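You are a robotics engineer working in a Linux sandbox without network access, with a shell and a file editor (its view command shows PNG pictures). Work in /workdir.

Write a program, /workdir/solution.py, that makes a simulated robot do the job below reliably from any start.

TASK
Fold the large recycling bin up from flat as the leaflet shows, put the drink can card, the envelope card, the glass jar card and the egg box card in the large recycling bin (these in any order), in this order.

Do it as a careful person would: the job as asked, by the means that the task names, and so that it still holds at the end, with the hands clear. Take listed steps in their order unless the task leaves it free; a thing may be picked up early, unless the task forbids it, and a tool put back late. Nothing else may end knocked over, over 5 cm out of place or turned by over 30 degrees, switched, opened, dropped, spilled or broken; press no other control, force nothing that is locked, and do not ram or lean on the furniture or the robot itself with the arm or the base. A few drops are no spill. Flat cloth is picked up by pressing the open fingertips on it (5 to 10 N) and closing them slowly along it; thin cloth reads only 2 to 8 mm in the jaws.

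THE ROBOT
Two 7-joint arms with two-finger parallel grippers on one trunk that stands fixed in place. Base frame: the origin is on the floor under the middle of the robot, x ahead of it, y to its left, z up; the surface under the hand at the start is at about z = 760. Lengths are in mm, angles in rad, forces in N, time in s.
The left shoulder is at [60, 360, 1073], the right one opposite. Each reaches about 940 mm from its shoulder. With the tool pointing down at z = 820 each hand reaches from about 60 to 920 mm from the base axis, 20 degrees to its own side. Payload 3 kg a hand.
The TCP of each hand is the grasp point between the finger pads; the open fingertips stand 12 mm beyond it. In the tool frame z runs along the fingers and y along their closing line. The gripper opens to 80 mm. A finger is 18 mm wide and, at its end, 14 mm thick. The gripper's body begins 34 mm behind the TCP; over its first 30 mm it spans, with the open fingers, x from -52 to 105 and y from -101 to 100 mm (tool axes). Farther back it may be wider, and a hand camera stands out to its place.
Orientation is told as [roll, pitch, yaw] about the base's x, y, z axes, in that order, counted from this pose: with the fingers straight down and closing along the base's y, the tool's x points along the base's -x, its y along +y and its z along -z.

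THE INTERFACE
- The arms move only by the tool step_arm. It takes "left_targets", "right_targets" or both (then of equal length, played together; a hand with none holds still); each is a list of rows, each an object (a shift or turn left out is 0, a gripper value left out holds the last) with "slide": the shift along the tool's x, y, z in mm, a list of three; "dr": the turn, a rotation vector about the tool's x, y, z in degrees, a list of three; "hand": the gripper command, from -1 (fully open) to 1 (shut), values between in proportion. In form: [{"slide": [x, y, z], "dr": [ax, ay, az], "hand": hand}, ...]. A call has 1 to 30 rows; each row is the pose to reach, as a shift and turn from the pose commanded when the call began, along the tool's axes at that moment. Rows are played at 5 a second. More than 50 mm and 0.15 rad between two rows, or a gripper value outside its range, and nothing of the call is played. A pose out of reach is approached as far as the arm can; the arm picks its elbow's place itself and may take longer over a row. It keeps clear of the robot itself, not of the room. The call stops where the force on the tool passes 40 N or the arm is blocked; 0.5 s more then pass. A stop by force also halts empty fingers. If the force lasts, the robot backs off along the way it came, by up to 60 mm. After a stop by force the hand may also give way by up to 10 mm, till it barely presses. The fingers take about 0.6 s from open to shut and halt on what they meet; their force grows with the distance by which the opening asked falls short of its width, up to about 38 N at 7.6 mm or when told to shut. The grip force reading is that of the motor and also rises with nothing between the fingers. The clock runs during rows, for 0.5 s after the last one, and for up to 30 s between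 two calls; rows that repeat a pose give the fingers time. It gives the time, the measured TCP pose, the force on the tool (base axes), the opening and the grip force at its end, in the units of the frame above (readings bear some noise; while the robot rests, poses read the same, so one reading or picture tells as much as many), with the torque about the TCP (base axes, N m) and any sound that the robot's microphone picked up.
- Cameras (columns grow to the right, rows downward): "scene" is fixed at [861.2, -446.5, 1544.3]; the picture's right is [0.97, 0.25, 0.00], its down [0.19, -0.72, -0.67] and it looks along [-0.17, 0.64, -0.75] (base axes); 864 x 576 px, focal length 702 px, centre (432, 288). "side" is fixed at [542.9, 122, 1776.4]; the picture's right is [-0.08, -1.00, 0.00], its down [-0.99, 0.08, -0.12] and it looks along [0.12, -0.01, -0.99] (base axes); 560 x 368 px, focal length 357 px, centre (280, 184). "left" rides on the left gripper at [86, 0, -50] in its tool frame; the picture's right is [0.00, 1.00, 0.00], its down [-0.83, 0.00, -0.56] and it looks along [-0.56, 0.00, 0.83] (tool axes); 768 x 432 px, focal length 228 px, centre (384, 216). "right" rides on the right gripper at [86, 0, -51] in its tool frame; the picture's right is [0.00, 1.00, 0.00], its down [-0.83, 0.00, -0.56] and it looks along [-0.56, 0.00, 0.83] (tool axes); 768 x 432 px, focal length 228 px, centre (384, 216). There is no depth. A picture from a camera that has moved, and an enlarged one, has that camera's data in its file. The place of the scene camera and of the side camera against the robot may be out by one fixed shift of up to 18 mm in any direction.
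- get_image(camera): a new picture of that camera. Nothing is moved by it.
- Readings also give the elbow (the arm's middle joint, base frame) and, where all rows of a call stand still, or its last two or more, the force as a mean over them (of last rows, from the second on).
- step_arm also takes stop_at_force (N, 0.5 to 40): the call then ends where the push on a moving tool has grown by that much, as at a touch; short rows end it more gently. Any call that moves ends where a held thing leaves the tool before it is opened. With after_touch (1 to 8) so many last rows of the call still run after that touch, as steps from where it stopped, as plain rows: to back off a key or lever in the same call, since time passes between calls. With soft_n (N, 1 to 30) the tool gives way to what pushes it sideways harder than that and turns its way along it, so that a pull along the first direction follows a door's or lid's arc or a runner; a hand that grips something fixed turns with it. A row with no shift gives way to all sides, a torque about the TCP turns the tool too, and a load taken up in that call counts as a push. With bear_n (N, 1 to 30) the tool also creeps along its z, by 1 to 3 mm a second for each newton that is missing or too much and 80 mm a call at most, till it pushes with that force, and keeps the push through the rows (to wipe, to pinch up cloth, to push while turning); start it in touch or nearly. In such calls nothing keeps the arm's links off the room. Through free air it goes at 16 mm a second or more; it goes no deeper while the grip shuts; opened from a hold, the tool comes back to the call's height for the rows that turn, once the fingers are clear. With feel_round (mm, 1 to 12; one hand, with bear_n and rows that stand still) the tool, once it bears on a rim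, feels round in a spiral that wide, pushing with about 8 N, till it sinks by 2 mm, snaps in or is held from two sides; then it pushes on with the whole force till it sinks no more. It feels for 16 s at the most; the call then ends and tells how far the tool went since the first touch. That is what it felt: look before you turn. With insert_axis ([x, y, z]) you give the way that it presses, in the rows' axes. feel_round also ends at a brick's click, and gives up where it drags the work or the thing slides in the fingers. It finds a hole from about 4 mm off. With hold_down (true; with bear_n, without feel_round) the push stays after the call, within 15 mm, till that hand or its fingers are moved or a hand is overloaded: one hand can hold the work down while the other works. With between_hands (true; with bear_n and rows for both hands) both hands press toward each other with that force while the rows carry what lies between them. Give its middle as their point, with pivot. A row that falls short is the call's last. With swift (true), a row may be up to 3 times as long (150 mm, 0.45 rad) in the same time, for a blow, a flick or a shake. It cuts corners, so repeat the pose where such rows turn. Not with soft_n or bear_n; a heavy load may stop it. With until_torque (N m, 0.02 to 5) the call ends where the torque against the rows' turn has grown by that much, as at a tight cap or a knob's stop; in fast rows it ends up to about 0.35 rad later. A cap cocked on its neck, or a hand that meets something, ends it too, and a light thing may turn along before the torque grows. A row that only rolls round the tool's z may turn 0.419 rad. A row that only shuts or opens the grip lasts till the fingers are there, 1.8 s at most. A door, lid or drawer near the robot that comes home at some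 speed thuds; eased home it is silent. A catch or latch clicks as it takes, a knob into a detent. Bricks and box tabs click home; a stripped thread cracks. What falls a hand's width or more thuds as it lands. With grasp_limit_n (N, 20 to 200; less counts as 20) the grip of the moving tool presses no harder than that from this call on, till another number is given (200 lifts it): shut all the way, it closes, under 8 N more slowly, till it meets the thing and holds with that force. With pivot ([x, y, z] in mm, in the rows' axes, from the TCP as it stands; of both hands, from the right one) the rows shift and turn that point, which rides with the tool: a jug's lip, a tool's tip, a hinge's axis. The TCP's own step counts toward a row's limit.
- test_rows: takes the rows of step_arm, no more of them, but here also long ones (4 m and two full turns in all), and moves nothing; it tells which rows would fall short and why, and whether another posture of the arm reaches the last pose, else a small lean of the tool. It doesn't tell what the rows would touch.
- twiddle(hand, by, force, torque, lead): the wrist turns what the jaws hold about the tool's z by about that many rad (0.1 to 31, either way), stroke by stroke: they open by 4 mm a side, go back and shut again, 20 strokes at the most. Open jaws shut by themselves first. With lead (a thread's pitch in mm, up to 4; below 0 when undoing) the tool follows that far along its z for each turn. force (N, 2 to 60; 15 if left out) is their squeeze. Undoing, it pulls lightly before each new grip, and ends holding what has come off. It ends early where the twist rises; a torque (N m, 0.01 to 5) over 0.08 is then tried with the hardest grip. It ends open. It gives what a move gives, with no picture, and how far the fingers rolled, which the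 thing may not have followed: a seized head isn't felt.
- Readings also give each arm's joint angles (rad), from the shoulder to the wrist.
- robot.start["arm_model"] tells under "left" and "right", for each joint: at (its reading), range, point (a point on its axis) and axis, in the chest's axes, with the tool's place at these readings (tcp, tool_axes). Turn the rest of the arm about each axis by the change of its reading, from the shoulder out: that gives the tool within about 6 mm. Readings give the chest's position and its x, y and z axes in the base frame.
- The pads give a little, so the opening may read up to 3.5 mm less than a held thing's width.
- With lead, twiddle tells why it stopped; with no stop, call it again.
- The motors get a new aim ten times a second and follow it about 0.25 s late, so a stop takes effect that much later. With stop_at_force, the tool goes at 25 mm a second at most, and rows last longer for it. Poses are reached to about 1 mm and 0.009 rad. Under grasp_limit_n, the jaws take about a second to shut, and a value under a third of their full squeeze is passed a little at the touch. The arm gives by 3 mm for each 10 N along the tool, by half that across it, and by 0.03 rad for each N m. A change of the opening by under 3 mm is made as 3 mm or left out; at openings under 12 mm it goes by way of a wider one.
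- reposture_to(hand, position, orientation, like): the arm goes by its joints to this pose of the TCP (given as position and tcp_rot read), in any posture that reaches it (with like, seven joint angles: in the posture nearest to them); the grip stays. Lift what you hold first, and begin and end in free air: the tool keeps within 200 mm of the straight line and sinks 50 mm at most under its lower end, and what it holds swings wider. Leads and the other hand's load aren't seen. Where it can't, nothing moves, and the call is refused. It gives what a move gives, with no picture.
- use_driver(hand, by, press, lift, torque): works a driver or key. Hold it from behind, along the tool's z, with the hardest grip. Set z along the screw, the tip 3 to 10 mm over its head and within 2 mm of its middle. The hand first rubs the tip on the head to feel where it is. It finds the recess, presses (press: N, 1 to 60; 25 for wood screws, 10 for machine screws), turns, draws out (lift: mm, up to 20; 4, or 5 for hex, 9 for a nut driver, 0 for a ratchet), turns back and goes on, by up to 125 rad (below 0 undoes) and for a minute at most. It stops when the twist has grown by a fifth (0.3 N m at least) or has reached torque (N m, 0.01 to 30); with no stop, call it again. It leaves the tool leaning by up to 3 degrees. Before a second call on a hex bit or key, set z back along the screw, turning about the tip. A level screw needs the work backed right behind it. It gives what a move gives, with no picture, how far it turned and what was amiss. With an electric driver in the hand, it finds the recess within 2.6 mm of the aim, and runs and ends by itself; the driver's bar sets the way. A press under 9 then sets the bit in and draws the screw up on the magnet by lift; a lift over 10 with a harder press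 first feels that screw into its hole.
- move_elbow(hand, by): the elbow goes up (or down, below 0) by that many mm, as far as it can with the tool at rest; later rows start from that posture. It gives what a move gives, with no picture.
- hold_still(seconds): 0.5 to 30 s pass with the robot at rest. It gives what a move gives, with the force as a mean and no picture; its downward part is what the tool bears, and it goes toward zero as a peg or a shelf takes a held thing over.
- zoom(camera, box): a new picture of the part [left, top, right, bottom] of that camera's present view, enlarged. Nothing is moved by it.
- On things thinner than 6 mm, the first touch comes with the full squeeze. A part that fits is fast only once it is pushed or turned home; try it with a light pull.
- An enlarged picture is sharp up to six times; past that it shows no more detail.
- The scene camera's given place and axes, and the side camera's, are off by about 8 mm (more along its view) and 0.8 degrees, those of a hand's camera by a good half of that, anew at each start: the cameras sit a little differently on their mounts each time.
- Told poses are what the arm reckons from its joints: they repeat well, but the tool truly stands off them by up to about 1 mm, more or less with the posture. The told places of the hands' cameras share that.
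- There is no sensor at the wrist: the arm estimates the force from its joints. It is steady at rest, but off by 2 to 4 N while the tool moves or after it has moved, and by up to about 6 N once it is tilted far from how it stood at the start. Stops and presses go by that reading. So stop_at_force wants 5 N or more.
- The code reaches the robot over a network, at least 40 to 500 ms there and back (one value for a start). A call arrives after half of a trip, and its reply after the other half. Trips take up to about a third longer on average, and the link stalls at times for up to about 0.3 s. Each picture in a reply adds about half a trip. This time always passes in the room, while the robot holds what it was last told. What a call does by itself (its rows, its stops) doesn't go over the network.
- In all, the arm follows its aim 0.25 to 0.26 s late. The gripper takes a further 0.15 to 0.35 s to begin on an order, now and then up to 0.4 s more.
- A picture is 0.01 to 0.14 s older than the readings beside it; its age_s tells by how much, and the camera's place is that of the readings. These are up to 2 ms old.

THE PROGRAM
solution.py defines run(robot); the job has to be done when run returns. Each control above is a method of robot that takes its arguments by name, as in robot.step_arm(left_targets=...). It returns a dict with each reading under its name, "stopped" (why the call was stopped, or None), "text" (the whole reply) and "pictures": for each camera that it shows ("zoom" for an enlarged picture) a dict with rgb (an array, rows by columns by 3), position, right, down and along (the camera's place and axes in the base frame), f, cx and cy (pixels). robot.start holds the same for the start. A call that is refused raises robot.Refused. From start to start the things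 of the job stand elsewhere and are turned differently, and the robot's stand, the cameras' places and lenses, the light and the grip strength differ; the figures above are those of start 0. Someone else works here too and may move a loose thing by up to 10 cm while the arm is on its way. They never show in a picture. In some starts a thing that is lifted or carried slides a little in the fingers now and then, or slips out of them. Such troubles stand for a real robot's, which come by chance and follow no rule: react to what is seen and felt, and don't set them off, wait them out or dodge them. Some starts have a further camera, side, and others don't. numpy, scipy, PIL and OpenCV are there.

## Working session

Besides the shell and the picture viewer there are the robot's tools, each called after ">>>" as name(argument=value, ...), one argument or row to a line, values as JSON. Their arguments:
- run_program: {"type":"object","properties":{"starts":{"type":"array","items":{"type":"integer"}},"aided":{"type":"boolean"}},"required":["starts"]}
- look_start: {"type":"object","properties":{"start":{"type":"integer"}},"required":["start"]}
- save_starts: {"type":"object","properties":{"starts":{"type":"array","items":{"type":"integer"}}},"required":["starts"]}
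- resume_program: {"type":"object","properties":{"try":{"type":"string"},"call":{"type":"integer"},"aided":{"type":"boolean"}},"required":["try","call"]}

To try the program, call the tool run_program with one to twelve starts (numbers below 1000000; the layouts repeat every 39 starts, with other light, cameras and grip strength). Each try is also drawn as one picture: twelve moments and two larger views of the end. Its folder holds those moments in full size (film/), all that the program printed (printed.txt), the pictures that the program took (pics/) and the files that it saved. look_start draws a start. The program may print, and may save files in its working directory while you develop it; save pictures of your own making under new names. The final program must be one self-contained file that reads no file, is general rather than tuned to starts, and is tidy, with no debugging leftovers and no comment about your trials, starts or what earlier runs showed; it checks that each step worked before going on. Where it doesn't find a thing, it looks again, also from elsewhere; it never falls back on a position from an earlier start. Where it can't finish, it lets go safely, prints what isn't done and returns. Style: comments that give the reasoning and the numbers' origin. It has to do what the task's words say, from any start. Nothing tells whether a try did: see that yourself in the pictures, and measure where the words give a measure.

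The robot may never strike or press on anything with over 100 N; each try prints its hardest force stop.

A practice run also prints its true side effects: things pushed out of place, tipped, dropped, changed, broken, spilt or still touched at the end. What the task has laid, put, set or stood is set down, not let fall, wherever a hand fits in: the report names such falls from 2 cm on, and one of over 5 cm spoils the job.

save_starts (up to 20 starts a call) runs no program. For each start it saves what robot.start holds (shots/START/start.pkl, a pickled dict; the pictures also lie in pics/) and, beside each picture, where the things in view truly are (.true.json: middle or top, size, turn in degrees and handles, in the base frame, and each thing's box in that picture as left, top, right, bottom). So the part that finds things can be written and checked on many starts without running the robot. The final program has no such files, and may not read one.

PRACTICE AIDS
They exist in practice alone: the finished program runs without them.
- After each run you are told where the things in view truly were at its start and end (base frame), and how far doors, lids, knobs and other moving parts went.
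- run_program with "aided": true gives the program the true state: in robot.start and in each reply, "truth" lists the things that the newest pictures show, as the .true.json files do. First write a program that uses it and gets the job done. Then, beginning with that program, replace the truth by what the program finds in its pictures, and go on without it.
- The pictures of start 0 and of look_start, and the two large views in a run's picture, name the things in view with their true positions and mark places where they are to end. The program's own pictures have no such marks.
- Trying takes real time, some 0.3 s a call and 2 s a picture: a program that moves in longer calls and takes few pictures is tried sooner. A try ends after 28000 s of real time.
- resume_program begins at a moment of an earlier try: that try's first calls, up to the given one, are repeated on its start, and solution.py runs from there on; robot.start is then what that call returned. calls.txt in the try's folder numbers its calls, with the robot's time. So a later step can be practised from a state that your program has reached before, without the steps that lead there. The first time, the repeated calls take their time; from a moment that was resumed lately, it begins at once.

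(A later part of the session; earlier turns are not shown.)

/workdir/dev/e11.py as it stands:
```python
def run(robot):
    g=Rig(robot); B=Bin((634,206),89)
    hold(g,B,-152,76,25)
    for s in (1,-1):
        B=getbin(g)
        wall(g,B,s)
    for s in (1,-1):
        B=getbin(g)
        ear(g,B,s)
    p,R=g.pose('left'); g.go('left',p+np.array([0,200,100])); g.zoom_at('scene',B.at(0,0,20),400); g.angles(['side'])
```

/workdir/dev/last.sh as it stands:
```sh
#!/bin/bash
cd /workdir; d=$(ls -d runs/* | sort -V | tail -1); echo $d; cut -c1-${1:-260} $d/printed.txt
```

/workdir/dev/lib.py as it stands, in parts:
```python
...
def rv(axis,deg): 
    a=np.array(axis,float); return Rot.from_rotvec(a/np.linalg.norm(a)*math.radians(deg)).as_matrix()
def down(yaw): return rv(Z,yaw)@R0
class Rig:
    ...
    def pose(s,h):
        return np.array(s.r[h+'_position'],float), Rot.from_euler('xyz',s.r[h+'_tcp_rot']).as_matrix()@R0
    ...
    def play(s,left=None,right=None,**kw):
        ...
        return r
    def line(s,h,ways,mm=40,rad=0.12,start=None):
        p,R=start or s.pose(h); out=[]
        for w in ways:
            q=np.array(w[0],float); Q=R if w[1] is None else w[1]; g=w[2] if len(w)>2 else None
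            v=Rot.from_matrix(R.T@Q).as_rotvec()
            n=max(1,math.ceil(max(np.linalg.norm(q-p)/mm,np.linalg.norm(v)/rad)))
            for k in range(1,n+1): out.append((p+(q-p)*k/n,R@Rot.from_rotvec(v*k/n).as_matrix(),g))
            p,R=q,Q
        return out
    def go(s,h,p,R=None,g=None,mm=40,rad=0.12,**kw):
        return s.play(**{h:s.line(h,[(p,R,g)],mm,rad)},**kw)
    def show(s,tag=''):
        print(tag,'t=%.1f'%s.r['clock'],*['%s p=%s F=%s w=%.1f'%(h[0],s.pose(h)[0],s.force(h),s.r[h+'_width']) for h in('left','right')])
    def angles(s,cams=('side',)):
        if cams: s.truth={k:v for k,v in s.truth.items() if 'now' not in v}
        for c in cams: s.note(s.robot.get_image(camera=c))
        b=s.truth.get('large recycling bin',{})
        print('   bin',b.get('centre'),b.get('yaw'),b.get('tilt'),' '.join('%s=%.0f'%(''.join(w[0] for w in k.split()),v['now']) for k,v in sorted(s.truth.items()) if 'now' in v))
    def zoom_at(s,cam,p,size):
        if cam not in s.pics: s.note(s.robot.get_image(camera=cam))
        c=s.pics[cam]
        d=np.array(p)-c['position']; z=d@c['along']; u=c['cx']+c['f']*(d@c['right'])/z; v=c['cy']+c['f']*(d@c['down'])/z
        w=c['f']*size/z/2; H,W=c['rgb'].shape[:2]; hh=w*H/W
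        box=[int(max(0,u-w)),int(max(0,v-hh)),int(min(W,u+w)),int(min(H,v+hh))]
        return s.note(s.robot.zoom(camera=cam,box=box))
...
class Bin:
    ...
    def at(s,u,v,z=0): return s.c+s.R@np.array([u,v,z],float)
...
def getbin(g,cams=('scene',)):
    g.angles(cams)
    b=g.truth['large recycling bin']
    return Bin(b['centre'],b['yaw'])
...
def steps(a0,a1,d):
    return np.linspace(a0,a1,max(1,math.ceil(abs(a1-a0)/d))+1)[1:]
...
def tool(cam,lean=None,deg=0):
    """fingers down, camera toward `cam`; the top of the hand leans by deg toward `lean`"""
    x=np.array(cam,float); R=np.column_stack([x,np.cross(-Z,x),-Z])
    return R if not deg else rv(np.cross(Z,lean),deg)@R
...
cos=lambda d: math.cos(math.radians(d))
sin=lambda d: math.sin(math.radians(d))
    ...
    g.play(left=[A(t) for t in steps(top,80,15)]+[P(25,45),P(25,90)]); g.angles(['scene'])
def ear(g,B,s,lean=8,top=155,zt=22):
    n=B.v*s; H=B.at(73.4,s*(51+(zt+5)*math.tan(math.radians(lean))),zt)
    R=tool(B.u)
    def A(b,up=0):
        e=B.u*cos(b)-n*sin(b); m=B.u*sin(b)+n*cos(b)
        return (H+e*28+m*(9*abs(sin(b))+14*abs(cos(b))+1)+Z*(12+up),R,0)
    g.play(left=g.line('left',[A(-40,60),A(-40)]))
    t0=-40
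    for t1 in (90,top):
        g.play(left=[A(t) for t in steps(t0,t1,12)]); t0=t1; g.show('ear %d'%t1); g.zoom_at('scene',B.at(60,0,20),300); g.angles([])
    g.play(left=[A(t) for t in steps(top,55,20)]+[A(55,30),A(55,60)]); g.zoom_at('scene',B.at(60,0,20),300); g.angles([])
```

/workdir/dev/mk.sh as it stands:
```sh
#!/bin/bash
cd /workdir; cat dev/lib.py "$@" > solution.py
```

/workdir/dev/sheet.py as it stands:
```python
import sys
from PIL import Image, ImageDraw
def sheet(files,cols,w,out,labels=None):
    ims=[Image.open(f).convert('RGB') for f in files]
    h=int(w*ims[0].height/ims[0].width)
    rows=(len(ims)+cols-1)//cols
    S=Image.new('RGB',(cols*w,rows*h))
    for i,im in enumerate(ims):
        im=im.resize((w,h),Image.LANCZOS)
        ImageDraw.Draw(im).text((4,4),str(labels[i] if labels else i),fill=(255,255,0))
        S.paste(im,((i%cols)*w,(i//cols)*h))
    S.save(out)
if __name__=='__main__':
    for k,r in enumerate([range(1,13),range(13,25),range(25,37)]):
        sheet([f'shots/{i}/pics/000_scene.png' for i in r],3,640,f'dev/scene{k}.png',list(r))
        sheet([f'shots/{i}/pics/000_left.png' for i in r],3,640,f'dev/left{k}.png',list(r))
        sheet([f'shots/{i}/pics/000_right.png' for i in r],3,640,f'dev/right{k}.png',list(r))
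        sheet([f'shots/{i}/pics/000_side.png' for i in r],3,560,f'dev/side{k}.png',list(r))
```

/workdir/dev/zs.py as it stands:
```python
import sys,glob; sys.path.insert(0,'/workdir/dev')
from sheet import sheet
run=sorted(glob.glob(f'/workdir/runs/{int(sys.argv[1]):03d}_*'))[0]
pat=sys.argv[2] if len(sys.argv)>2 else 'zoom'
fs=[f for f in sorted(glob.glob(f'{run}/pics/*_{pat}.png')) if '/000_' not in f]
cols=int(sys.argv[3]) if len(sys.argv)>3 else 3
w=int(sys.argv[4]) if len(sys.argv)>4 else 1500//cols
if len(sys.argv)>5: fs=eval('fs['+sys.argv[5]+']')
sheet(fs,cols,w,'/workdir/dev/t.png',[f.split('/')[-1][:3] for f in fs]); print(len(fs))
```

>>> run_program(
  starts=[17],
  aided=true,
)

```text
start 17: the program ran to its end; ended at 56 s after 35 calls; force stops 0; side effects: big bin left inner is still touched; picture: runs/020_start17/film.png
truly, at the start (base frame, mm): large recycling bin middle [634.0, 206.0, 761.0], turned 89.0 degrees; drink can card middle [639.0, -148.0, 786.0], turned -113.0 degrees; large recycling bin top [630.0, 206.0, 762.0], turned 89.0 degrees; envelope card middle [603.0, -233.0, 786.0], turned -113.0 degrees; glass jar card middle [681.0, -191.0, 786.0], turned -113.0 degrees; egg box card middle [645.0, -276.0, 786.0], turned -113.0 degrees; large recycling bin back wall middle [554.0, 208.0, 761.0], turned to -0.0 degrees (shut 90.0, open 0.0); large recycling bin left back ear middle [554.0, 113.0, 761.0], turned to 0.0 degrees (shut 90.0, open 0.0); large recycling bin left outer wall middle [631.0, 102.0, 761.0], turned to 0.0 degrees (shut 90.0, open 0.0); large recycling bin left wall top middle [631.0, 71.0, 761.0], turned to -0.0 degrees (shut 90.0, open 0.0); large recycling bin front wall middle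 [714.0, 204.0, 761.0], turned to -0.0 degrees (shut 90.0, open 0.0); large recycling bin right back ear middle [559.0, 304.0, 761.0], turned to -0.0 degrees (shut 90.0, open 0.0); large recycling bin left front ear middle [709.0, 109.0, 761.0], turned to -0.0 degrees (shut 90.0, open 0.0); large recycling bin right outer wall middle [637.0, 311.0, 761.0], turned to 0.0 degrees (shut 90.0, open 0.0); large recycling bin left inner wall middle [630.0, 41.0, 761.0], turned to -0.0 degrees (shut 90.0, open 0.0); glue tube card middle [663.0, -234.0, 786.0], turned -113.0 degrees
truly, at the end (base frame, mm): large recycling bin middle [635.0, 200.0, 761.0], turned 89.0 degrees; drink can card middle [639.0, -148.0, 786.0], turned -113.0 degrees; large recycling bin top [631.0, 200.0, 762.0], turned 89.0 degrees; envelope card middle [603.0, -233.0, 786.0], turned -113.0 degrees; glass jar card middle [681.0, -191.0, 786.0], turned -113.0 degrees; egg box card middle [645.0, -276.0, 786.0], turned -113.0 degrees; large recycling bin left inner wall middle [633.0, 35.0, 761.0], turned to 1.2 degrees (shut 90.0, open 0.0); large recycling bin left wall top middle [633.0, 65.0, 761.0], turned to -1.1 degrees (shut 90.0, open 0.0); large recycling bin left outer wall middle [633.0, 96.0, 761.0], turned to -0.1 degrees (shut 90.0, open 0.0); large recycling bin left front ear middle [691.0, 104.0, 787.0], turned to -1.3 degrees (shut 90.0, open 0.0); large recycling bin left back ear middle [575.0, 105.0, 787.0], turned to -1.1 degrees (shut 90.0, open 0.0); light bulb card middle [783.0, 85.0, 762.0], turned -57.0 degrees; large recycling bin front wall middle [692.0, 199.0, 789.0], turned to 77.3 degrees (shut 90.0, open 0.0); large recycling bin back wall middle [576.0,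 201.0, 789.0], turned to 74.8 degrees (shut 90.0, open 0.0); apple core card middle [793.0, -50.0, 762.0], turned -83.0 degrees; bottle card middle [828.0, 15.0, 762.0], turned -119.0 degrees
truly, parts that move: large recycling bin back wall turns from 90 (shut) to 0 (open) degrees: -0 at the start, -0 to 145.8 on the way, 74.8 at the end; large recycling bin left back ear turns from 90 (shut) to 0 (open) degrees: 0 at the start, -6 to 0 on the way, -1.1 at the end; large recycling bin left outer wall turns from 90 (shut) to 0 (open) degrees: 0 at the start, -0.2 to 2.3 on the way, -0.1 at the end; large recycling bin left wall top turns from 90 (shut) to 0 (open) degrees: -0 at the start, -1.1 to -0 on the way, -1.1 at the end; large recycling bin front wall turns from 90 (shut) to 0 (open) degrees: -0 at the start, -0 to 145.5 on the way, 77.3 at the end; large recycling bin right back ear turns from 90 (shut) to 0 (open) degrees: -0 at the start, -6 to 10.3 on the way, 1 at the end; large recycling bin left front ear turns from 90 (shut) to 0 (open) degrees: -0 at the start, -5.7 to 1.4 on the way, -1.3 at the end; large recycling bin right outer wall turns from 90 (shut) to 0 (open) degrees: 0 at the start, -10.7 to 0.6 on the way, -0 at the end
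e tool got
touch 0.02 t=11.5 l p=[505.9 199.2 773.3] F=[-0.6 -0.5  0.7] w=0.0 r p=[632.3  51.8 775.5] F=[-7.3 -2.8 23.9] w=76.2
top t=17.7 l p=[609.1 197.4 796.5] F=[-4.6 -0.7  8.3] w=0.0 r p=[634.3  52.1 775.5] F=[-3.9 -1.2 25.6] w=76.2
   bin [640.0, 207.0, 761.0] 87.0 0 bw=146 fw=0 lbe=-6 lfe=1 liw=1 low=-0 lwt=-1 rbe=-6 row=0 rwt=-0
   bin [640.0, 207.0, 761.0] 87.0 0 bw=75 fw=0 lbe=-1 lfe=1 liw=1 low=-0 lwt=-1 rbe=-1 row=0
   bin [640.0, 207.0, 761.0] 87.0 0 bw=75 fw=0 lbe=-1 lfe=1 liw=1 low=-0 lwt=-1 rbe=-1 row=0
STOPPED stopped in row 5 (left hand): the force on the tool changed by as much as was asked; the commanded pose now lies on the row's line, as far along as the tool got
touch 0.72 t=25.4 l p=[769.2 188.9 774. ] F=[ 0.4 -1.9  2. ] w=0.0 r p=[634.4  52.2 775.5] F=[-3.6 -0.8 25.5] w=76.2
top t=31.8 l p=[666.1 196.2 797.7] F=[ 2.4 -0.9  8.2] w=0.0 r p=[633.9  52.6 775.5] F=[-3.3 -0.6 25.7] w=76.2
   bin [636.0, 208.0, 761.0] 89.0 0 bw=75 fw=146 lbe=-1 lfe=-6 liw=1 low=-0 lwt=-1 rfe=-6 row=0
   bin [636.0, 208.0, 761.0] 89.0 0 fw=75 lbe=-1 lfe=-1 liw=1 low=-0 lwt=-1 rfe=-1
   bin [636.0, 208.0, 761.0] 89.0 0 fw=75 lbe=-1 lfe=-1 liw=1 low=-0 lwt=-1 rfe=-1
ear 90 t=40.0 l p=[610.7 294.8 795.6] F=[-3.2  6.2  1.1] w=0.0 r p=[636.   50.4 775.7] F=[ 1.3 -2.1 23.9] w=75.8
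   bin [651.0, 203.0, 761.0] 84.0 0 bw=130 fw=75 lbe=-1 lfe=-1 liw=1 low=0 lwt=-1 rbe=3 rfe=-1 riw=1 row=-1 rwt=1
ear 155 t=42.0 l p=[610.2 260.4 793.9] F=[-1.   2.6  1.6] w=0.0 r p=[635.9  50.5 775.6] F=[ 1.4 -1.3 23.6] w=75.8
   bin [651.0, 203.0, 761.0] 84.0 0 bw=134 fw=75 lbe=-1 lfe=-1 liw=1 low=-0 lwt=-1 rbe=-1 rfe=-1 riw=1 row=0 rwt=1
   bin [650.0, 203.0, 761.0] 84.0 0 bw=76 fw=75 lbe=-1 lfe=-1 liw=1 low=0 lwt=-1 rbe=1 rfe=-1 riw=1 row=-1 rwt=1
   bin [650.0, 203.0, 761.0] 84.0 0 bw=76 lbe=-1 lfe=-1 liw=1 low=0 lwt=-1 rbe=1 riw=1 row=-1 rwt=1
ear 90 t=49.4 l p=[687.9 292.  797.1] F=[ 7.1 14.6  4.9] w=0.0 r p=[634.4  49.6 775.5] F=[-4.2 -6.2 26.1] w=75.8
   bin [638.0, 201.0, 765.0] 88.0 3 bw=76 fw=128 lbe=-1 lfe=-3 liw=1 low=2 lwt=-0 rbe=1 rfe=17 riw=3 row=-11 rwt=5
ear 155 t=51.5 l p=[679.4 247.6 791.6] F=[1.3 2.9 2. ] w=0.0 r p=[634.5  49.1 775.5] F=[-3.1 -6.2 24.2] w=75.8
   bin [634.0, 200.0, 761.0] 90.0 0 bw=76 fw=139 lbe=-1 lfe=-3 liw=1 low=-0 lwt=-1 rbe=1 rfe=-2 riw=3 row=0 rwt=1
   bin [634.0, 200.0, 761.0] 89.0 0 bw=76 fw=77 lbe=-1 lfe=-1 liw=1 low=-0 lwt=-1 rbe=1 rfe=4 riw=1 row=-0 rwt=0
   bin [635.0, 200.0, 761.0] 89.0 0 bw=75 fw=77 lbe=-1 lfe=-1 liw=1 low=-0 lwt=-1
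```

```bash
cd /workdir; python3 dev/zs.py 20 zoom 3 600
```

```text
7
```

View /workdir/dev/t.png

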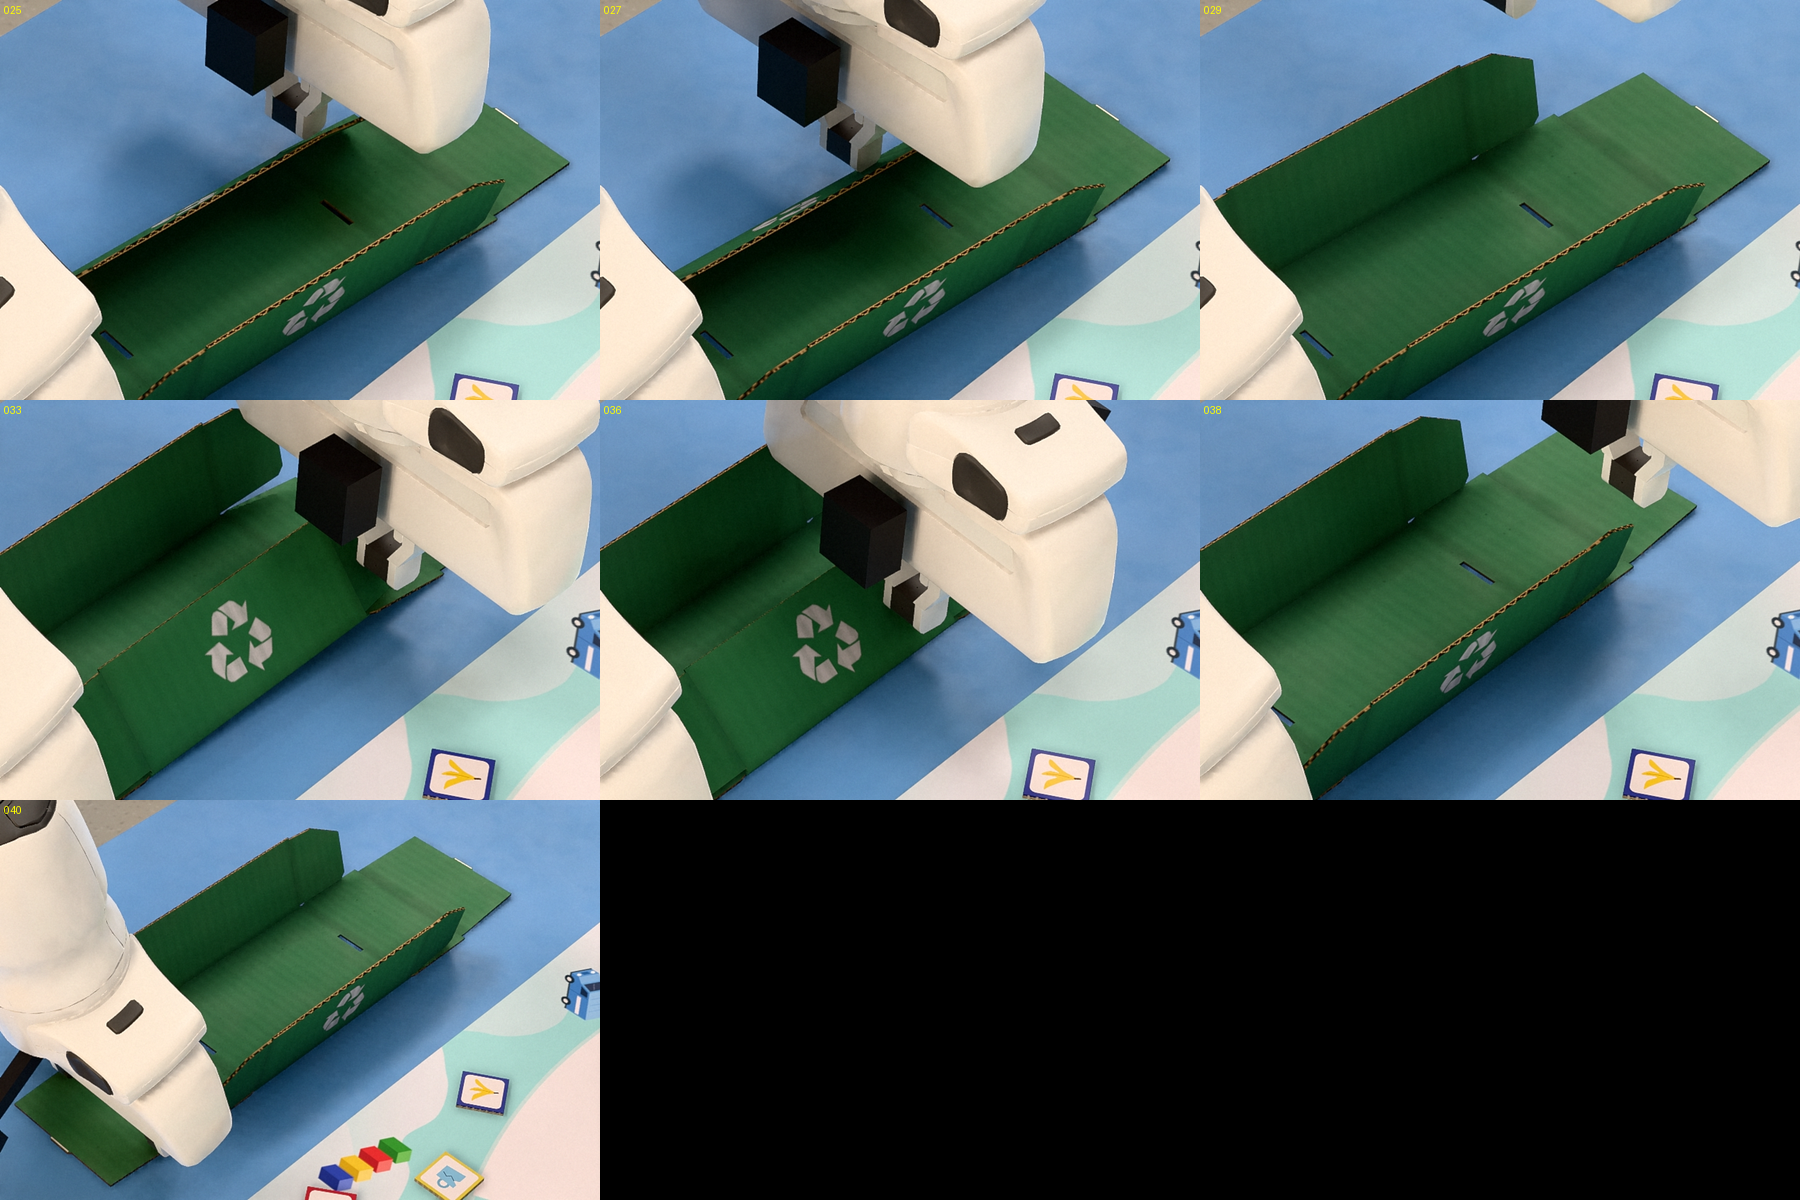

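```bash
cd /workdir; python3 - <<'E'
s=open('dev/lib.py').read()
s=s[:s.index('def ear(g,B')].replace('top=154','top=162')
s+='''
def ear(g,B,s,top=148,zt=22,rc=35):
    n=B.v*s; H=B.at(73.4,s*53,zt+12)
    R0_=tool(-B.u*s)
    def A(b,w,up=0,out=0):
        return (H+(B.u*cos(b)-n*sin(b))*rc+Z*up+n*out,rv(Z,-s*b)@R0_,w)
    g.play(left=g.line('left',[A(0,40,60,5),A(0,40,0,5)],rad=0.148))
    g.play(left=[A(0,5)]*3); g.show('fork'); g.zoom_at('scene',B.at(60,0,20),300); g.angles([])
    t0=0
    for t1 in (90,top):
        g.play(left=[A(t,5) for t in steps(t0,t1,8.4)]); t0=t1; g.show('ear %d'%t1); print(g.r['left_torque']); g.zoom_at('scene',B.at(60,0,20),300); g.angles([])
    g.play(left=[A(t,5) for t in steps(top,80,8.4)]+[A(80,25)]*2+[A(80,25,30),A(80,25,60)]); g.zoom_at('scene',B.at(60,0,20),300); g.angles([])
'''
open('dev/lib.py','w').write(s)
E
dev/mk.sh dev/e11.py
```

```text
(no output)
```

>>> run_program(
  starts=[17],
  aided=true,
)

```text
start 17: the program crashed; ended at 41 s after 19 calls; force stops 0; side effects: big bin left inner is still touched; picture: runs/021_start17/film.png
truly, at the start (base frame, mm): large recycling bin middle [634.0, 206.0, 761.0], turned 89.0 degrees; drink can card middle [639.0, -148.0, 786.0], turned -113.0 degrees; large recycling bin top [630.0, 206.0, 762.0], turned 89.0 degrees; envelope card middle [603.0, -233.0, 786.0], turned -113.0 degrees; glass jar card middle [681.0, -191.0, 786.0], turned -113.0 degrees; egg box card middle [645.0, -276.0, 786.0], turned -113.0 degrees; large recycling bin back wall middle [554.0, 208.0, 761.0], turned to -0.0 degrees (shut 90.0, open 0.0); large recycling bin left back ear middle [554.0, 113.0, 761.0], turned to 0.0 degrees (shut 90.0, open 0.0);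 large recycling bin left outer wall middle [631.0, 102.0, 761.0], turned to 0.0 degrees (shut 90.0, open 0.0); large recycling bin left wall top middle [631.0, 71.0, 761.0], turned to -0.0 degrees (shut 90.0, open 0.0); large recycling bin front wall middle [714.0, 204.0, 761.0], turned to -0.0 degrees (shut 90.0, open 0.0); large recycling bin right back ear middle [559.0, 304.0, 761.0], turned to -0.0 degrees (shut 90.0, open 0.0); large recycling bin left front ear middle [709.0, 109.0, 761.0], turned to -0.0 degrees (shut 90.0, open 0.0); large recycling bin right outer wall middle [637.0, 311.0, 761.0], turned to 0.0 degrees (shut 90.0, open 0.0); large recycling bin left inner wall middle [630.0, 41.0, 761.0], turned to -0.0 degrees (shut 90.0, open 0.0); glue tube card middle [663.0, -234.0, 786.0], turned -113.0 degrees
truly, at the end (base frame, mm): large recycling bin middle [638.0, 207.0, 761.0], turned 88.0 degrees; drink can card middle [639.0, -148.0, 786.0], turned -113.0 degrees; large recycling bin top [634.0, 207.0, 762.0], turned 88.0 degrees; envelope card middle [603.0, -233.0, 786.0], turned -113.0 degrees; glass jar card middle [681.0, -191.0, 786.0], turned -113.0 degrees; egg box card middle [645.0, -276.0, 786.0], turned -113.0 degrees; large recycling bin left inner wall middle [633.0, 42.0, 761.0], turned to 1.1 degrees (shut 90.0, open 0.0); large recycling bin left wall top middle [634.0, 72.0, 761.0], turned to -1.0 degrees (shut 90.0, open 0.0); large recycling bin left outer wall middle [635.0, 103.0, 761.0], turned to -0.0 degrees (shut 90.0, open 0.0); large recycling bin right back ear middle [583.0, 304.0, 787.0], turned to -2.1 degrees (shut 90.0, open 0.0); large recycling bin left front ear middle [693.0, 110.0, 787.0], turned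 to -1.8 degrees (shut 90.0, open 0.0); large recycling bin left back ear middle [577.0, 113.0, 787.0], turned to -2.1 degrees (shut 90.0, open 0.0); large recycling bin right outer wall middle [642.0, 311.0, 761.0], turned to 0.0 degrees (shut 90.0, open 0.0); large recycling bin right wall top middle [643.0, 342.0, 761.0], turned to -0.0 degrees (shut 90.0, open 0.0); large recycling bin back wall middle [581.0, 209.0, 789.0], turned to 76.6 degrees (shut 90.0, open 0.0); large recycling bin right inner wall middle [644.0, 372.0, 761.0], turned to -0.0 degrees (shut 90.0, open 0.0)
truly, parts that move: large recycling bin back wall turns from 90 (shut) to 0 (open) degrees: -0 at the start, -0 to 149.5 on the way, 76.6 at the end; large recycling bin left back ear turns from 90 (shut) to 0 (open) degrees: 0 at the start, -9.5 to 0 on the way, -2.1 at the end; large recycling bin left outer wall turns from 90 (shut) to 0 (open) degrees: 0 at the start, -0.1 to 0 on the way, -0 at the end; large recycling bin left wall top turns from 90 (shut) to 0 (open) degrees: -0 at the start, -1 to -0 on the way, -1 at the end; large recycling bin front wall turns from 90 (shut) to 0 (open) degrees: -0 at the start, -0 to 148.7 on the way, 76.9 at the end; large recycling bin right back ear turns from 90 (shut) to 0 (open) degrees: -0 at the start, -9.5 to -0 on the way, -2.1 at the end; large recycling bin left front ear turns from 90 (shut) to 0 (open) degrees: -0 at the start, -9 to 1.3 on the way, -1.8 at the end; large recycling bin right outer wall turns from 90 (shut) to 0 (open) degrees: 0 at the start, 0 to 0 on the way, 0 at the end
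hold t=5.7 l p=[595.3 179.7 995.2] F=[-0.8  0.5  0.4] w=79.9 r p=[632.2  51.2 775.5] F=[-7.3 -3.2 23.5] w=76.2
   bin [635.0, 207.0, 761.0] 89.0 0 bw=0 fw=-0 lbe=0 lfe=-0 liw=1 low=-0 lwt=-0
STOPPED stopped in row 4 (left hand): the force on the tool changed by as much as was asked; the commanded pose now lies on the row's line, as far along as the tool got
touch -0.28 t=11.4 l p=[506.  199.5 773. ] F=[ 1.1 -1.4  1.8] w=0.0 r p=[632.5  51.4 775.5] F=[-7.7 -3.6 25.3] w=76.2
top t=17.9 l p=[611.7 196.7 793. ] F=[-5.9 -0.9 13.9] w=0.0 r p=[635.5  51.7 775.5] F=[-1.2 -0.2 24. ] w=76.2
   bin [642.0, 206.0, 761.0] 87.0 0 bw=150 fw=0 lbe=-10 lfe=1 liw=1 low=0 lwt=-1 rbe=-10 row=0 rwt=-0
   bin [642.0, 207.0, 761.0] 87.0 0 bw=77 fw=0 lbe=-2 lfe=1 liw=1 low=-0 lwt=-1 rbe=-2 row=0
   bin [642.0, 207.0, 761.0] 87.0 0 bw=77 fw=0 lbe=-2 lfe=1 liw=1 low=-0 lwt=-1 rbe=-2 row=0
STOPPED stopped in row 5 (left hand): the force on the tool changed by as much as was asked; the commanded pose now lies on the row's line, as far along as the tool got
touch 0.72 t=25.9 l p=[770.8 189.1 774. ] F=[-0.5 -1.9  1. ] w=0.0 r p=[635.5  51.8 775.5] F=[-0.2  0.1 23.6] w=76.2
top t=32.5 l p=[666.2 195.6 795.3] F=[ 3.1 -1.9 14.9] w=0.0 r p=[634.4  52.2 775.6] F=[-1.1  0.7 23.8] w=76.2
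   bin [638.0, 207.0, 761.0] 88.0 0 bw=77 fw=149 lbe=-2 lfe=-9 liw=1 low=0 lwt=-1 rfe=-9 row=0
   bin [638.0, 207.0, 761.0] 88.0 0 fw=77 lbe=-2 lfe=-2 liw=1 low=-0 lwt=-1 rfe=-2
   bin [638.0, 207.0, 761.0] 88.0 0 fw=77 lbe=-2 lfe=-2 liw=1 low=-0 lwt=-1 rfe=-2
Traceback (most recent call last):
  File "solution.py", line 146, in run
    ear(g,B,s)
    ~~~^^^^^^^
  File "solution.py", line 133, in ear
    g.play(left=[A(0,5)]*3); g.show('fork'); g.zoom_at('scene',B.at(60,0,20),300); g.angles([])
    ~~~~~~^^^^^^^^^^^^^^^^^
  File "solution.py", line 38, in play
    r=s.note(s.robot.step_arm(**a,**kw))
             ~~~~~~~~~~~~~~~~^^^^^^^^^^
Refused: row 1 steps farther than a row can; nothing moved
```

```bash
cd /workdir; dev/last.sh 200 | grep -v STOPPED| head -14; python3 dev/zs.py 21 zoom 3 600
```

```text
runs/021_start17
hold t=5.7 l p=[595.3 179.7 995.2] F=[-0.8  0.5  0.4] w=79.9 r p=[632.2  51.2 775.5] F=[-7.3 -3.2 23.5] w=76.2
   bin [635.0, 207.0, 761.0] 89.0 0 bw=0 fw=-0 lbe=0 lfe=-0 liw=1 low=-0 lwt=-0
touch -0.28 t=11.4 l p=[506.  199.5 773. ] F=[ 1.1 -1.4  1.8] w=0.0 r p=[632.5  51.4 775.5] F=[-7.7 -3.6 25.3] w=76.2
top t=17.9 l p=[611.7 196.7 793. ] F=[-5.9 -0.9 13.9] w=0.0 r p=[635.5  51.7 775.5] F=[-1.2 -0.2 24. ] w=76.2
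   bin [642.0, 206.0, 761.0] 87.0 0 bw=150 fw=0 lbe=-10 lfe=1 liw=1 low=0 lwt=-1 rbe=-10 row=0 rwt=-0
   bin [642.0, 207.0, 761.0] 87.0 0 bw=77 fw=0 lbe=-2 lfe=1 liw=1 low=-0 lwt=-1 rbe=-2 row=0
   bin [642.0, 207.0, 761.0] 87.0 0 bw=77 fw=0 lbe=-2 lfe=1 liw=1 low=-0 lwt=-1 rbe=-2 row=0
touch 0.72 t=25.9 l p=[770.8 189.1 774. ] F=[-0.5 -1.9  1. ] w=0.0 r p=[635.5  51.8 775.5] F=[-0.2  0.1 23.6] w=76.2
top t=32.5 l p=[666.2 195.6 795.3] F=[ 3.1 -1.9 14.9] w=0.0 r p=[634.4  52.2 775.6] F=[-1.1  0.7 23.8] w=76.2
   bin [638.0, 207.0, 761.0] 88.0 0 bw=77 fw=149 lbe=-2 lfe=-9 liw=1 low=0 lwt=-1 rfe=-9 row=0
   bin [638.0, 207.0, 761.0] 88.0 0 fw=77 lbe=-2 lfe=-2 liw=1 low=-0 lwt=-1 rfe=-2
   bin [638.0, 207.0, 761.0] 88.0 0 fw=77 lbe=-2 lfe=-2 liw=1 low=-0 lwt=-1 rfe=-2
Traceback (most recent call last):Traceback (most recent call last):
  File "/workdir/dev/zs.py", line 9, in <module>
    sheet(fs,cols,w,'/workdir/dev/t.png',[f.split('/')[-1][:3] for f in fs]); print(len(fs))
    ~~~~~^^^^^^^^^^^^^^^^^^^^^^^^^^^^^^^^^^^^^^^^^^^^^^^^^^^^^^^^^^^^^^^^^^^
  File "/workdir/dev/sheet.py", line 5, in sheet
    h=int(w*ims[0].height/ims[0].width)
            ~~~^^^
IndexError: list index out of range
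```

View /workdir/dev/t.png

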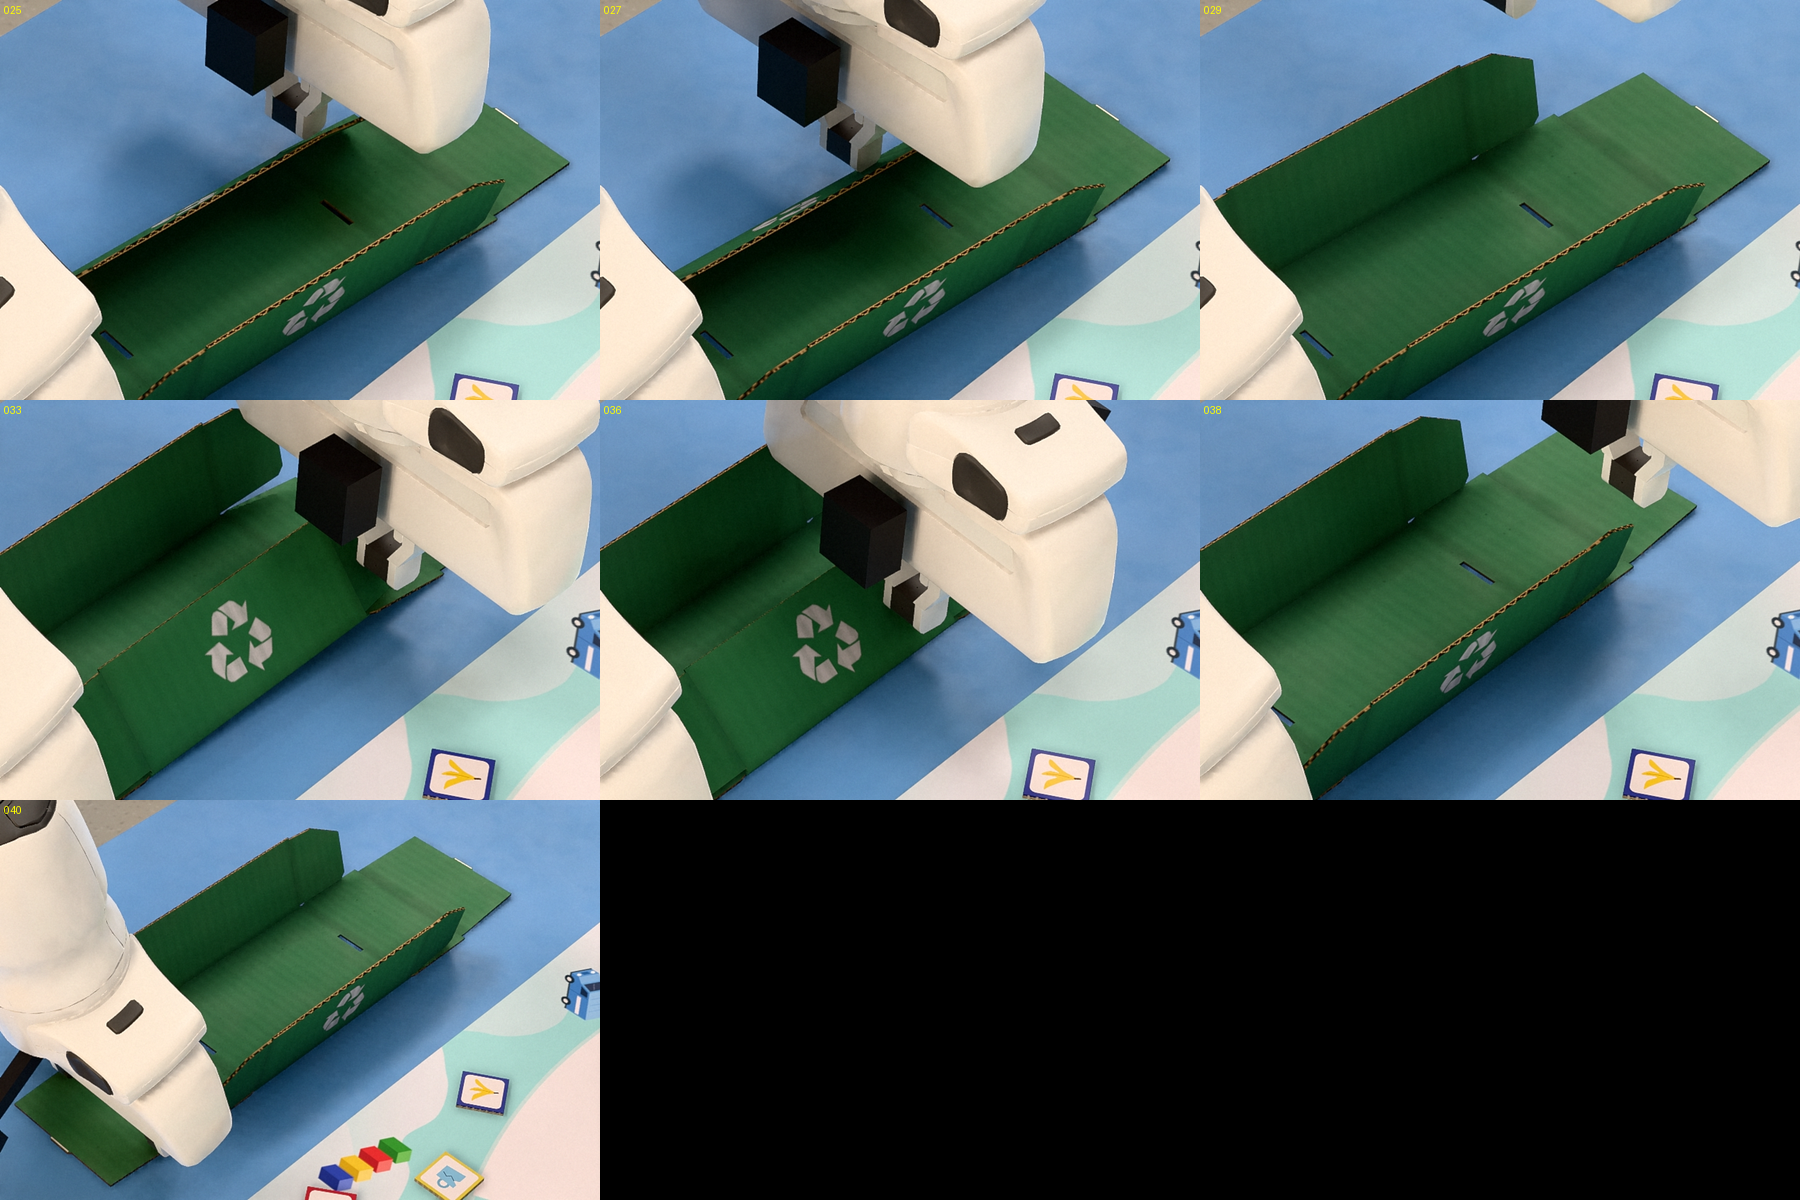

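```bash
cd /workdir; python3 - <<'E'
s=open('dev/lib.py').read()
a=s.index("    def line(s,h,ways"); b=s.index("    def go(s,h")
s=s[:a]+'''    def split(s,h,R):
        ax=np.cross(-Z,R[:,2]); n=np.linalg.norm(ax); t=ax/n*math.atan2(n,-R[2,2]) if n>1e-9 else ax*0
        x=-(Rot.from_rotvec(-t).as_matrix()@R)[:,0]; mid=-1.1 if h=='left' else 1.1
        return np.append(t,(math.atan2(x[1],x[0])-mid+math.pi)%(2*math.pi)-math.pi+mid)
    def line(s,h,ways,mm=40,rad=0.14,start=None):
        p,R=start or s.pose(h); out=[]
        for w in ways:
            q=np.array(w[0],float); Q=R if w[1] is None else w[1]; g=w[2] if len(w)>2 else None
            a,b=s.split(h,R),s.split(h,Q)
            n=max(1,math.ceil(max(np.linalg.norm(q-p)/mm,np.linalg.norm(b-a)/rad)))
            for k in range(1,n+1):
                c=a+(b-a)*k/n
                out.append((p+(q-p)*k/n,Rot.from_rotvec(c[:3]).as_matrix()@down(math.degrees(c[3])),g))
            p,R=q,Q
        return out
'''+s[b:]
s=s.replace(",rad=0.148))","))")
open('dev/lib.py','w').write(s)
E
cat > dev/e12.py <<'E'
def run(robot):
    g=Rig(robot)
    for s in (1,-1):
        B=getbin(g)
        ear(g,B,s)
    p,R=g.pose('left'); g.go('left',p+np.array([0,200,100])); g.zoom_at('scene',B.at(0,0,20),400); g.angles(['side'])
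E
dev/mk.sh dev/e12.py; tail -4 runs/021_start17/calls.txt
```

```text
15 35.0 s step_arm
16 35.1 s get_image
17 35.4 s get_image
18 41.1 s step_arm
```

>>> resume_program(
  try="021_start17",
  call=16,
  aided=true,
)

```text
start 17: the program ran to its end; ended at 63 s after 23 calls; force stops 1, the hardest at 40 N; side effects: big bin right front ear is still touched; picture: runs/022_start17/film.png
truly, at the start (base frame, mm): large recycling bin middle [634.0, 206.0, 761.0], turned 89.0 degrees; drink can card middle [639.0, -148.0, 786.0], turned -113.0 degrees; large recycling bin top [630.0, 206.0, 762.0], turned 89.0 degrees; envelope card middle [603.0, -233.0, 786.0], turned -113.0 degrees; glass jar card middle [681.0, -191.0, 786.0], turned -113.0 degrees; egg box card middle [645.0, -276.0, 786.0], turned -113.0 degrees; large recycling bin back wall middle [554.0, 208.0, 761.0], turned to -0.0 degrees (shut 90.0, open 0.0); large recycling bin left back ear middle [554.0, 113.0, 761.0], turned to 0.0 degrees (shut 90.0, open 0.0); large recycling bin left outer wall middle [631.0, 102.0, 761.0], turned to 0.0 degrees (shut 90.0, open 0.0); large recycling bin left wall top middle [631.0, 71.0, 761.0], turned to -0.0 degrees (shut 90.0, open 0.0); large recycling bin front wall middle [714.0, 204.0, 761.0], turned to -0.0 degrees (shut 90.0, open 0.0); large recycling bin right back ear middle [559.0, 304.0, 761.0], turned to -0.0 degrees (shut 90.0, open 0.0); large recycling bin left front ear middle [709.0, 109.0, 761.0], turned to -0.0 degrees (shut 90.0, open 0.0); large recycling bin right outer wall middle [637.0, 311.0, 761.0], turned to 0.0 degrees (shut 90.0, open 0.0); large recycling bin left inner wall middle [630.0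, 41.0, 761.0], turned to -0.0 degrees (shut 90.0, open 0.0); glue tube card middle [663.0, -234.0, 786.0], turned -113.0 degrees
truly, at the end (base frame, mm): large recycling bin middle [687.0, 218.0, 761.0], turned 116.0 degrees; drink can card middle [639.0, -148.0, 786.0], turned -113.0 degrees; large recycling bin top [684.0, 216.0, 762.0], turned 116.0 degrees; envelope card middle [603.0, -233.0, 786.0], turned -113.0 degrees; glass jar card middle [681.0, -191.0, 786.0], turned -113.0 degrees; egg box card middle [645.0, -276.0, 786.0], turned -113.0 degrees; large recycling bin right front ear middle [691.0, 307.0, 794.0], turned to 76.8 degrees (shut 90.0, open 0.0); large recycling bin right back ear middle [618.0, 274.0, 792.0], turned to 72.2 degrees (shut 90.0, open 0.0); large recycling bin right outer wall middle [642.0, 312.0, 761.0], turned to 0.4 degrees (shut 90.0, open 0.0); large recycling bin left back ear middle [676.0, 106.0, 788.0], turned to -1.8 degrees (shut 90.0, open 0.0); large recycling bin right wall top middle [628.0, 339.0, 761.0], turned to 0.5 degrees (shut 90.0, open 0.0); large recycling bin front wall middle [744.0, 245.0, 787.0], turned to 64.8 degrees (shut 90.0, open 0.0); large recycling bin right inner wall middle [615.0, 366.0, 762.0], turned to 0.5 degrees (shut 90.0, open 0.0); large recycling bin back wall middle [635.0, 192.0, 789.0], turned to 75.1 degrees (shut 90.0, open 0.0); large recycling bin left wall top middle [746.0, 96.0, 764.0], turned to 0.2 degrees (shut 90.0, open 0.0); large recycling bin left outer wall middle [733.0, 124.0, 763.0], turned to 1.4 degrees (shut 90.0, open 0.0)
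truly, parts that move: large recycling bin back wall turns from 90 (shut) to 0 (open) degrees: -0 at the start, -0 to 149.5 on the way, 75.1 at the end; large recycling bin left back ear turns from 90 (shut) to 0 (open) degrees: 0 at the start, -9.5 to 0 on the way, -1.8 at the end; large recycling bin left outer wall turns from 90 (shut) to 0 (open) degrees: 0 at the start, -4.4 to 1.4 on the way, 1.4 at the end; large recycling bin left wall top turns from 90 (shut) to 0 (open) degrees: -0 at the start, -1 to 1.3 on the way, 0.2 at the end; large recycling bin front wall turns from 90 (shut) to 0 (open) degrees: -0 at the start, -0 to 148.7 on the way, 64.8 at the end; large recycling bin right back ear turns from 90 (shut) to 0 (open) degrees: -0 at the start, -9.5 to 141.3 on the way, 72.2 at the end; large recycling bin left front ear turns from 90 (shut) to 0 (open) degrees: -0 at the start, -9 to 1.3 on the way, -1.8 at the end; large recycling bin right outer wall turns from 90 (shut) to 0 (open) degrees: 0 at the start, 0 to 1.2 on the way, 0.4 at the end
   bin [638.0, 207.0, 761.0] 88.0 0 fw=77 lbe=-2 lfe=-2 liw=1 low=-0 lwt=-1 rfe=-2
fork t=42.4 l p=[589. 317. 794.] F=[-1.2  1.  -0.1] w=4.1 r p=[634.5  52.2 775.7] F=[-3.1 -0.8 24.5] w=76.2
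   bin [638.0, 207.0, 761.0] 88.0 0 bw=85 fw=77 lbe=-2 lfe=-2 liw=1 low=-0 lwt=-1 rbe=1 rfe=-2 riw=-0 row=0 rwt=-0
ear 90 t=45.5 l p=[622.4 281.  794.2] F=[0.1 0.5 0.3] w=4.1 r p=[634.6  52.2 775.7] F=[-2.9 -0.6 23.9] w=76.2
[0.08, -0.03, -0.09]
   bin [638.0, 207.0, 761.0] 88.0 0 bw=87 fw=77 lbe=-2 lfe=-2 liw=1 low=0 lwt=-1 rbe=89 rfe=-2 riw=-0 row=0 rwt=-0
ear 148 t=47.7 l p=[606.3 253.  794.6] F=[3.8 1.8 1.5] w=5.9 r p=[634.6  52.2 775.7] F=[-3.2 -1.1 24.5] w=76.2
[0.47, -0.03, 0.2]
   bin [639.0, 207.0, 763.0] 88.0 1 bw=76 fw=77 lbe=-2 lfe=-2 liw=2 low=-4 lwt=1 rbe=141 rfe=-2 riw=-0 row=1 rwt=0
STOPPED stopped in row 3 (left hand): the held thing left the tool; the commanded pose is now the measured one
   bin [639.0, 207.0, 761.0] 88.0 0 bw=79 fw=77 lbe=-2 lfe=-2 liw=1 low=-1 lwt=-1 rbe=127 rfe=-2 riw=-0 row=1 rwt=0
   bin [639.0, 207.0, 761.0] 88.0 0 bw=79 lbe=-2 lfe=-2 liw=1 low=-1 lwt=-1 rbe=127 rfe=-2 row=1 rwt=0
fork t=54.1 l p=[696.5 313.2 793.7] F=[ 1.2 -1.6 -0.1] w=4.4 r p=[634.7  52.2 775.7] F=[-3.  -0.6 24.4] w=76.2
   bin [639.0, 207.0, 761.0] 88.0 0 bw=79 lbe=-2 lfe=-2 liw=1 low=-1 lwt=-0 rbe=73 rfe=1 riw=-0 row=0 rwt=0
ear 90 t=57.1 l p=[659.9 280.1 793.9] F=[-0.1  0.9 -1.1] w=4.4 r p=[634.7  52.2 775.7] F=[-2.9 -0.1 24. ] w=76.2
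[-0.06, -0.12, -0.09]
   bin [639.0, 207.0, 761.0] 88.0 0 bw=79 fw=86 lbe=-2 lfe=-2 liw=1 low=-0 lwt=-1 rbe=73 rfe=88 riw=-0 row=0 rwt=0
ear 148 t=59.5 l p=[673.8 249.7 794.4] F=[-1.5  2.8  1.5] w=6.3 r p=[634.7  52.2 775.7] F=[-2.5 -0.2 23.9] w=76.2
[0.28, 0.04, -0.18]
   bin [639.0, 207.0, 762.0] 88.0 1 bw=77 fw=77 lbe=-2 lfe=-2 liw=1 low=-2 lwt=0 rbe=73 rfe=141 riw=-0 row=1 rwt=0
STOPPED stopped in row 3 (left hand): the held thing left the tool; the commanded pose is now the measured one
   bin [639.0, 207.0, 761.0] 88.0 0 bw=77 fw=79 lbe=-2 lfe=-2 liw=1 low=-1 lwt=-0 rbe=73 rfe=125 riw=-0 row=1 rwt=0
STOPPED stopped in row 3 (right hand): the force on the tool passed its limit at 40 N (the readings are from after the stop); the commanded pose is now the measured one
   bin [687.0, 218.0, 762.0] 116.0 0 bw=75 fw=65 lbe=-2 low=1 lwt=0 rbe=72 rfe=77 riw=0 row=0 rwt=0
```

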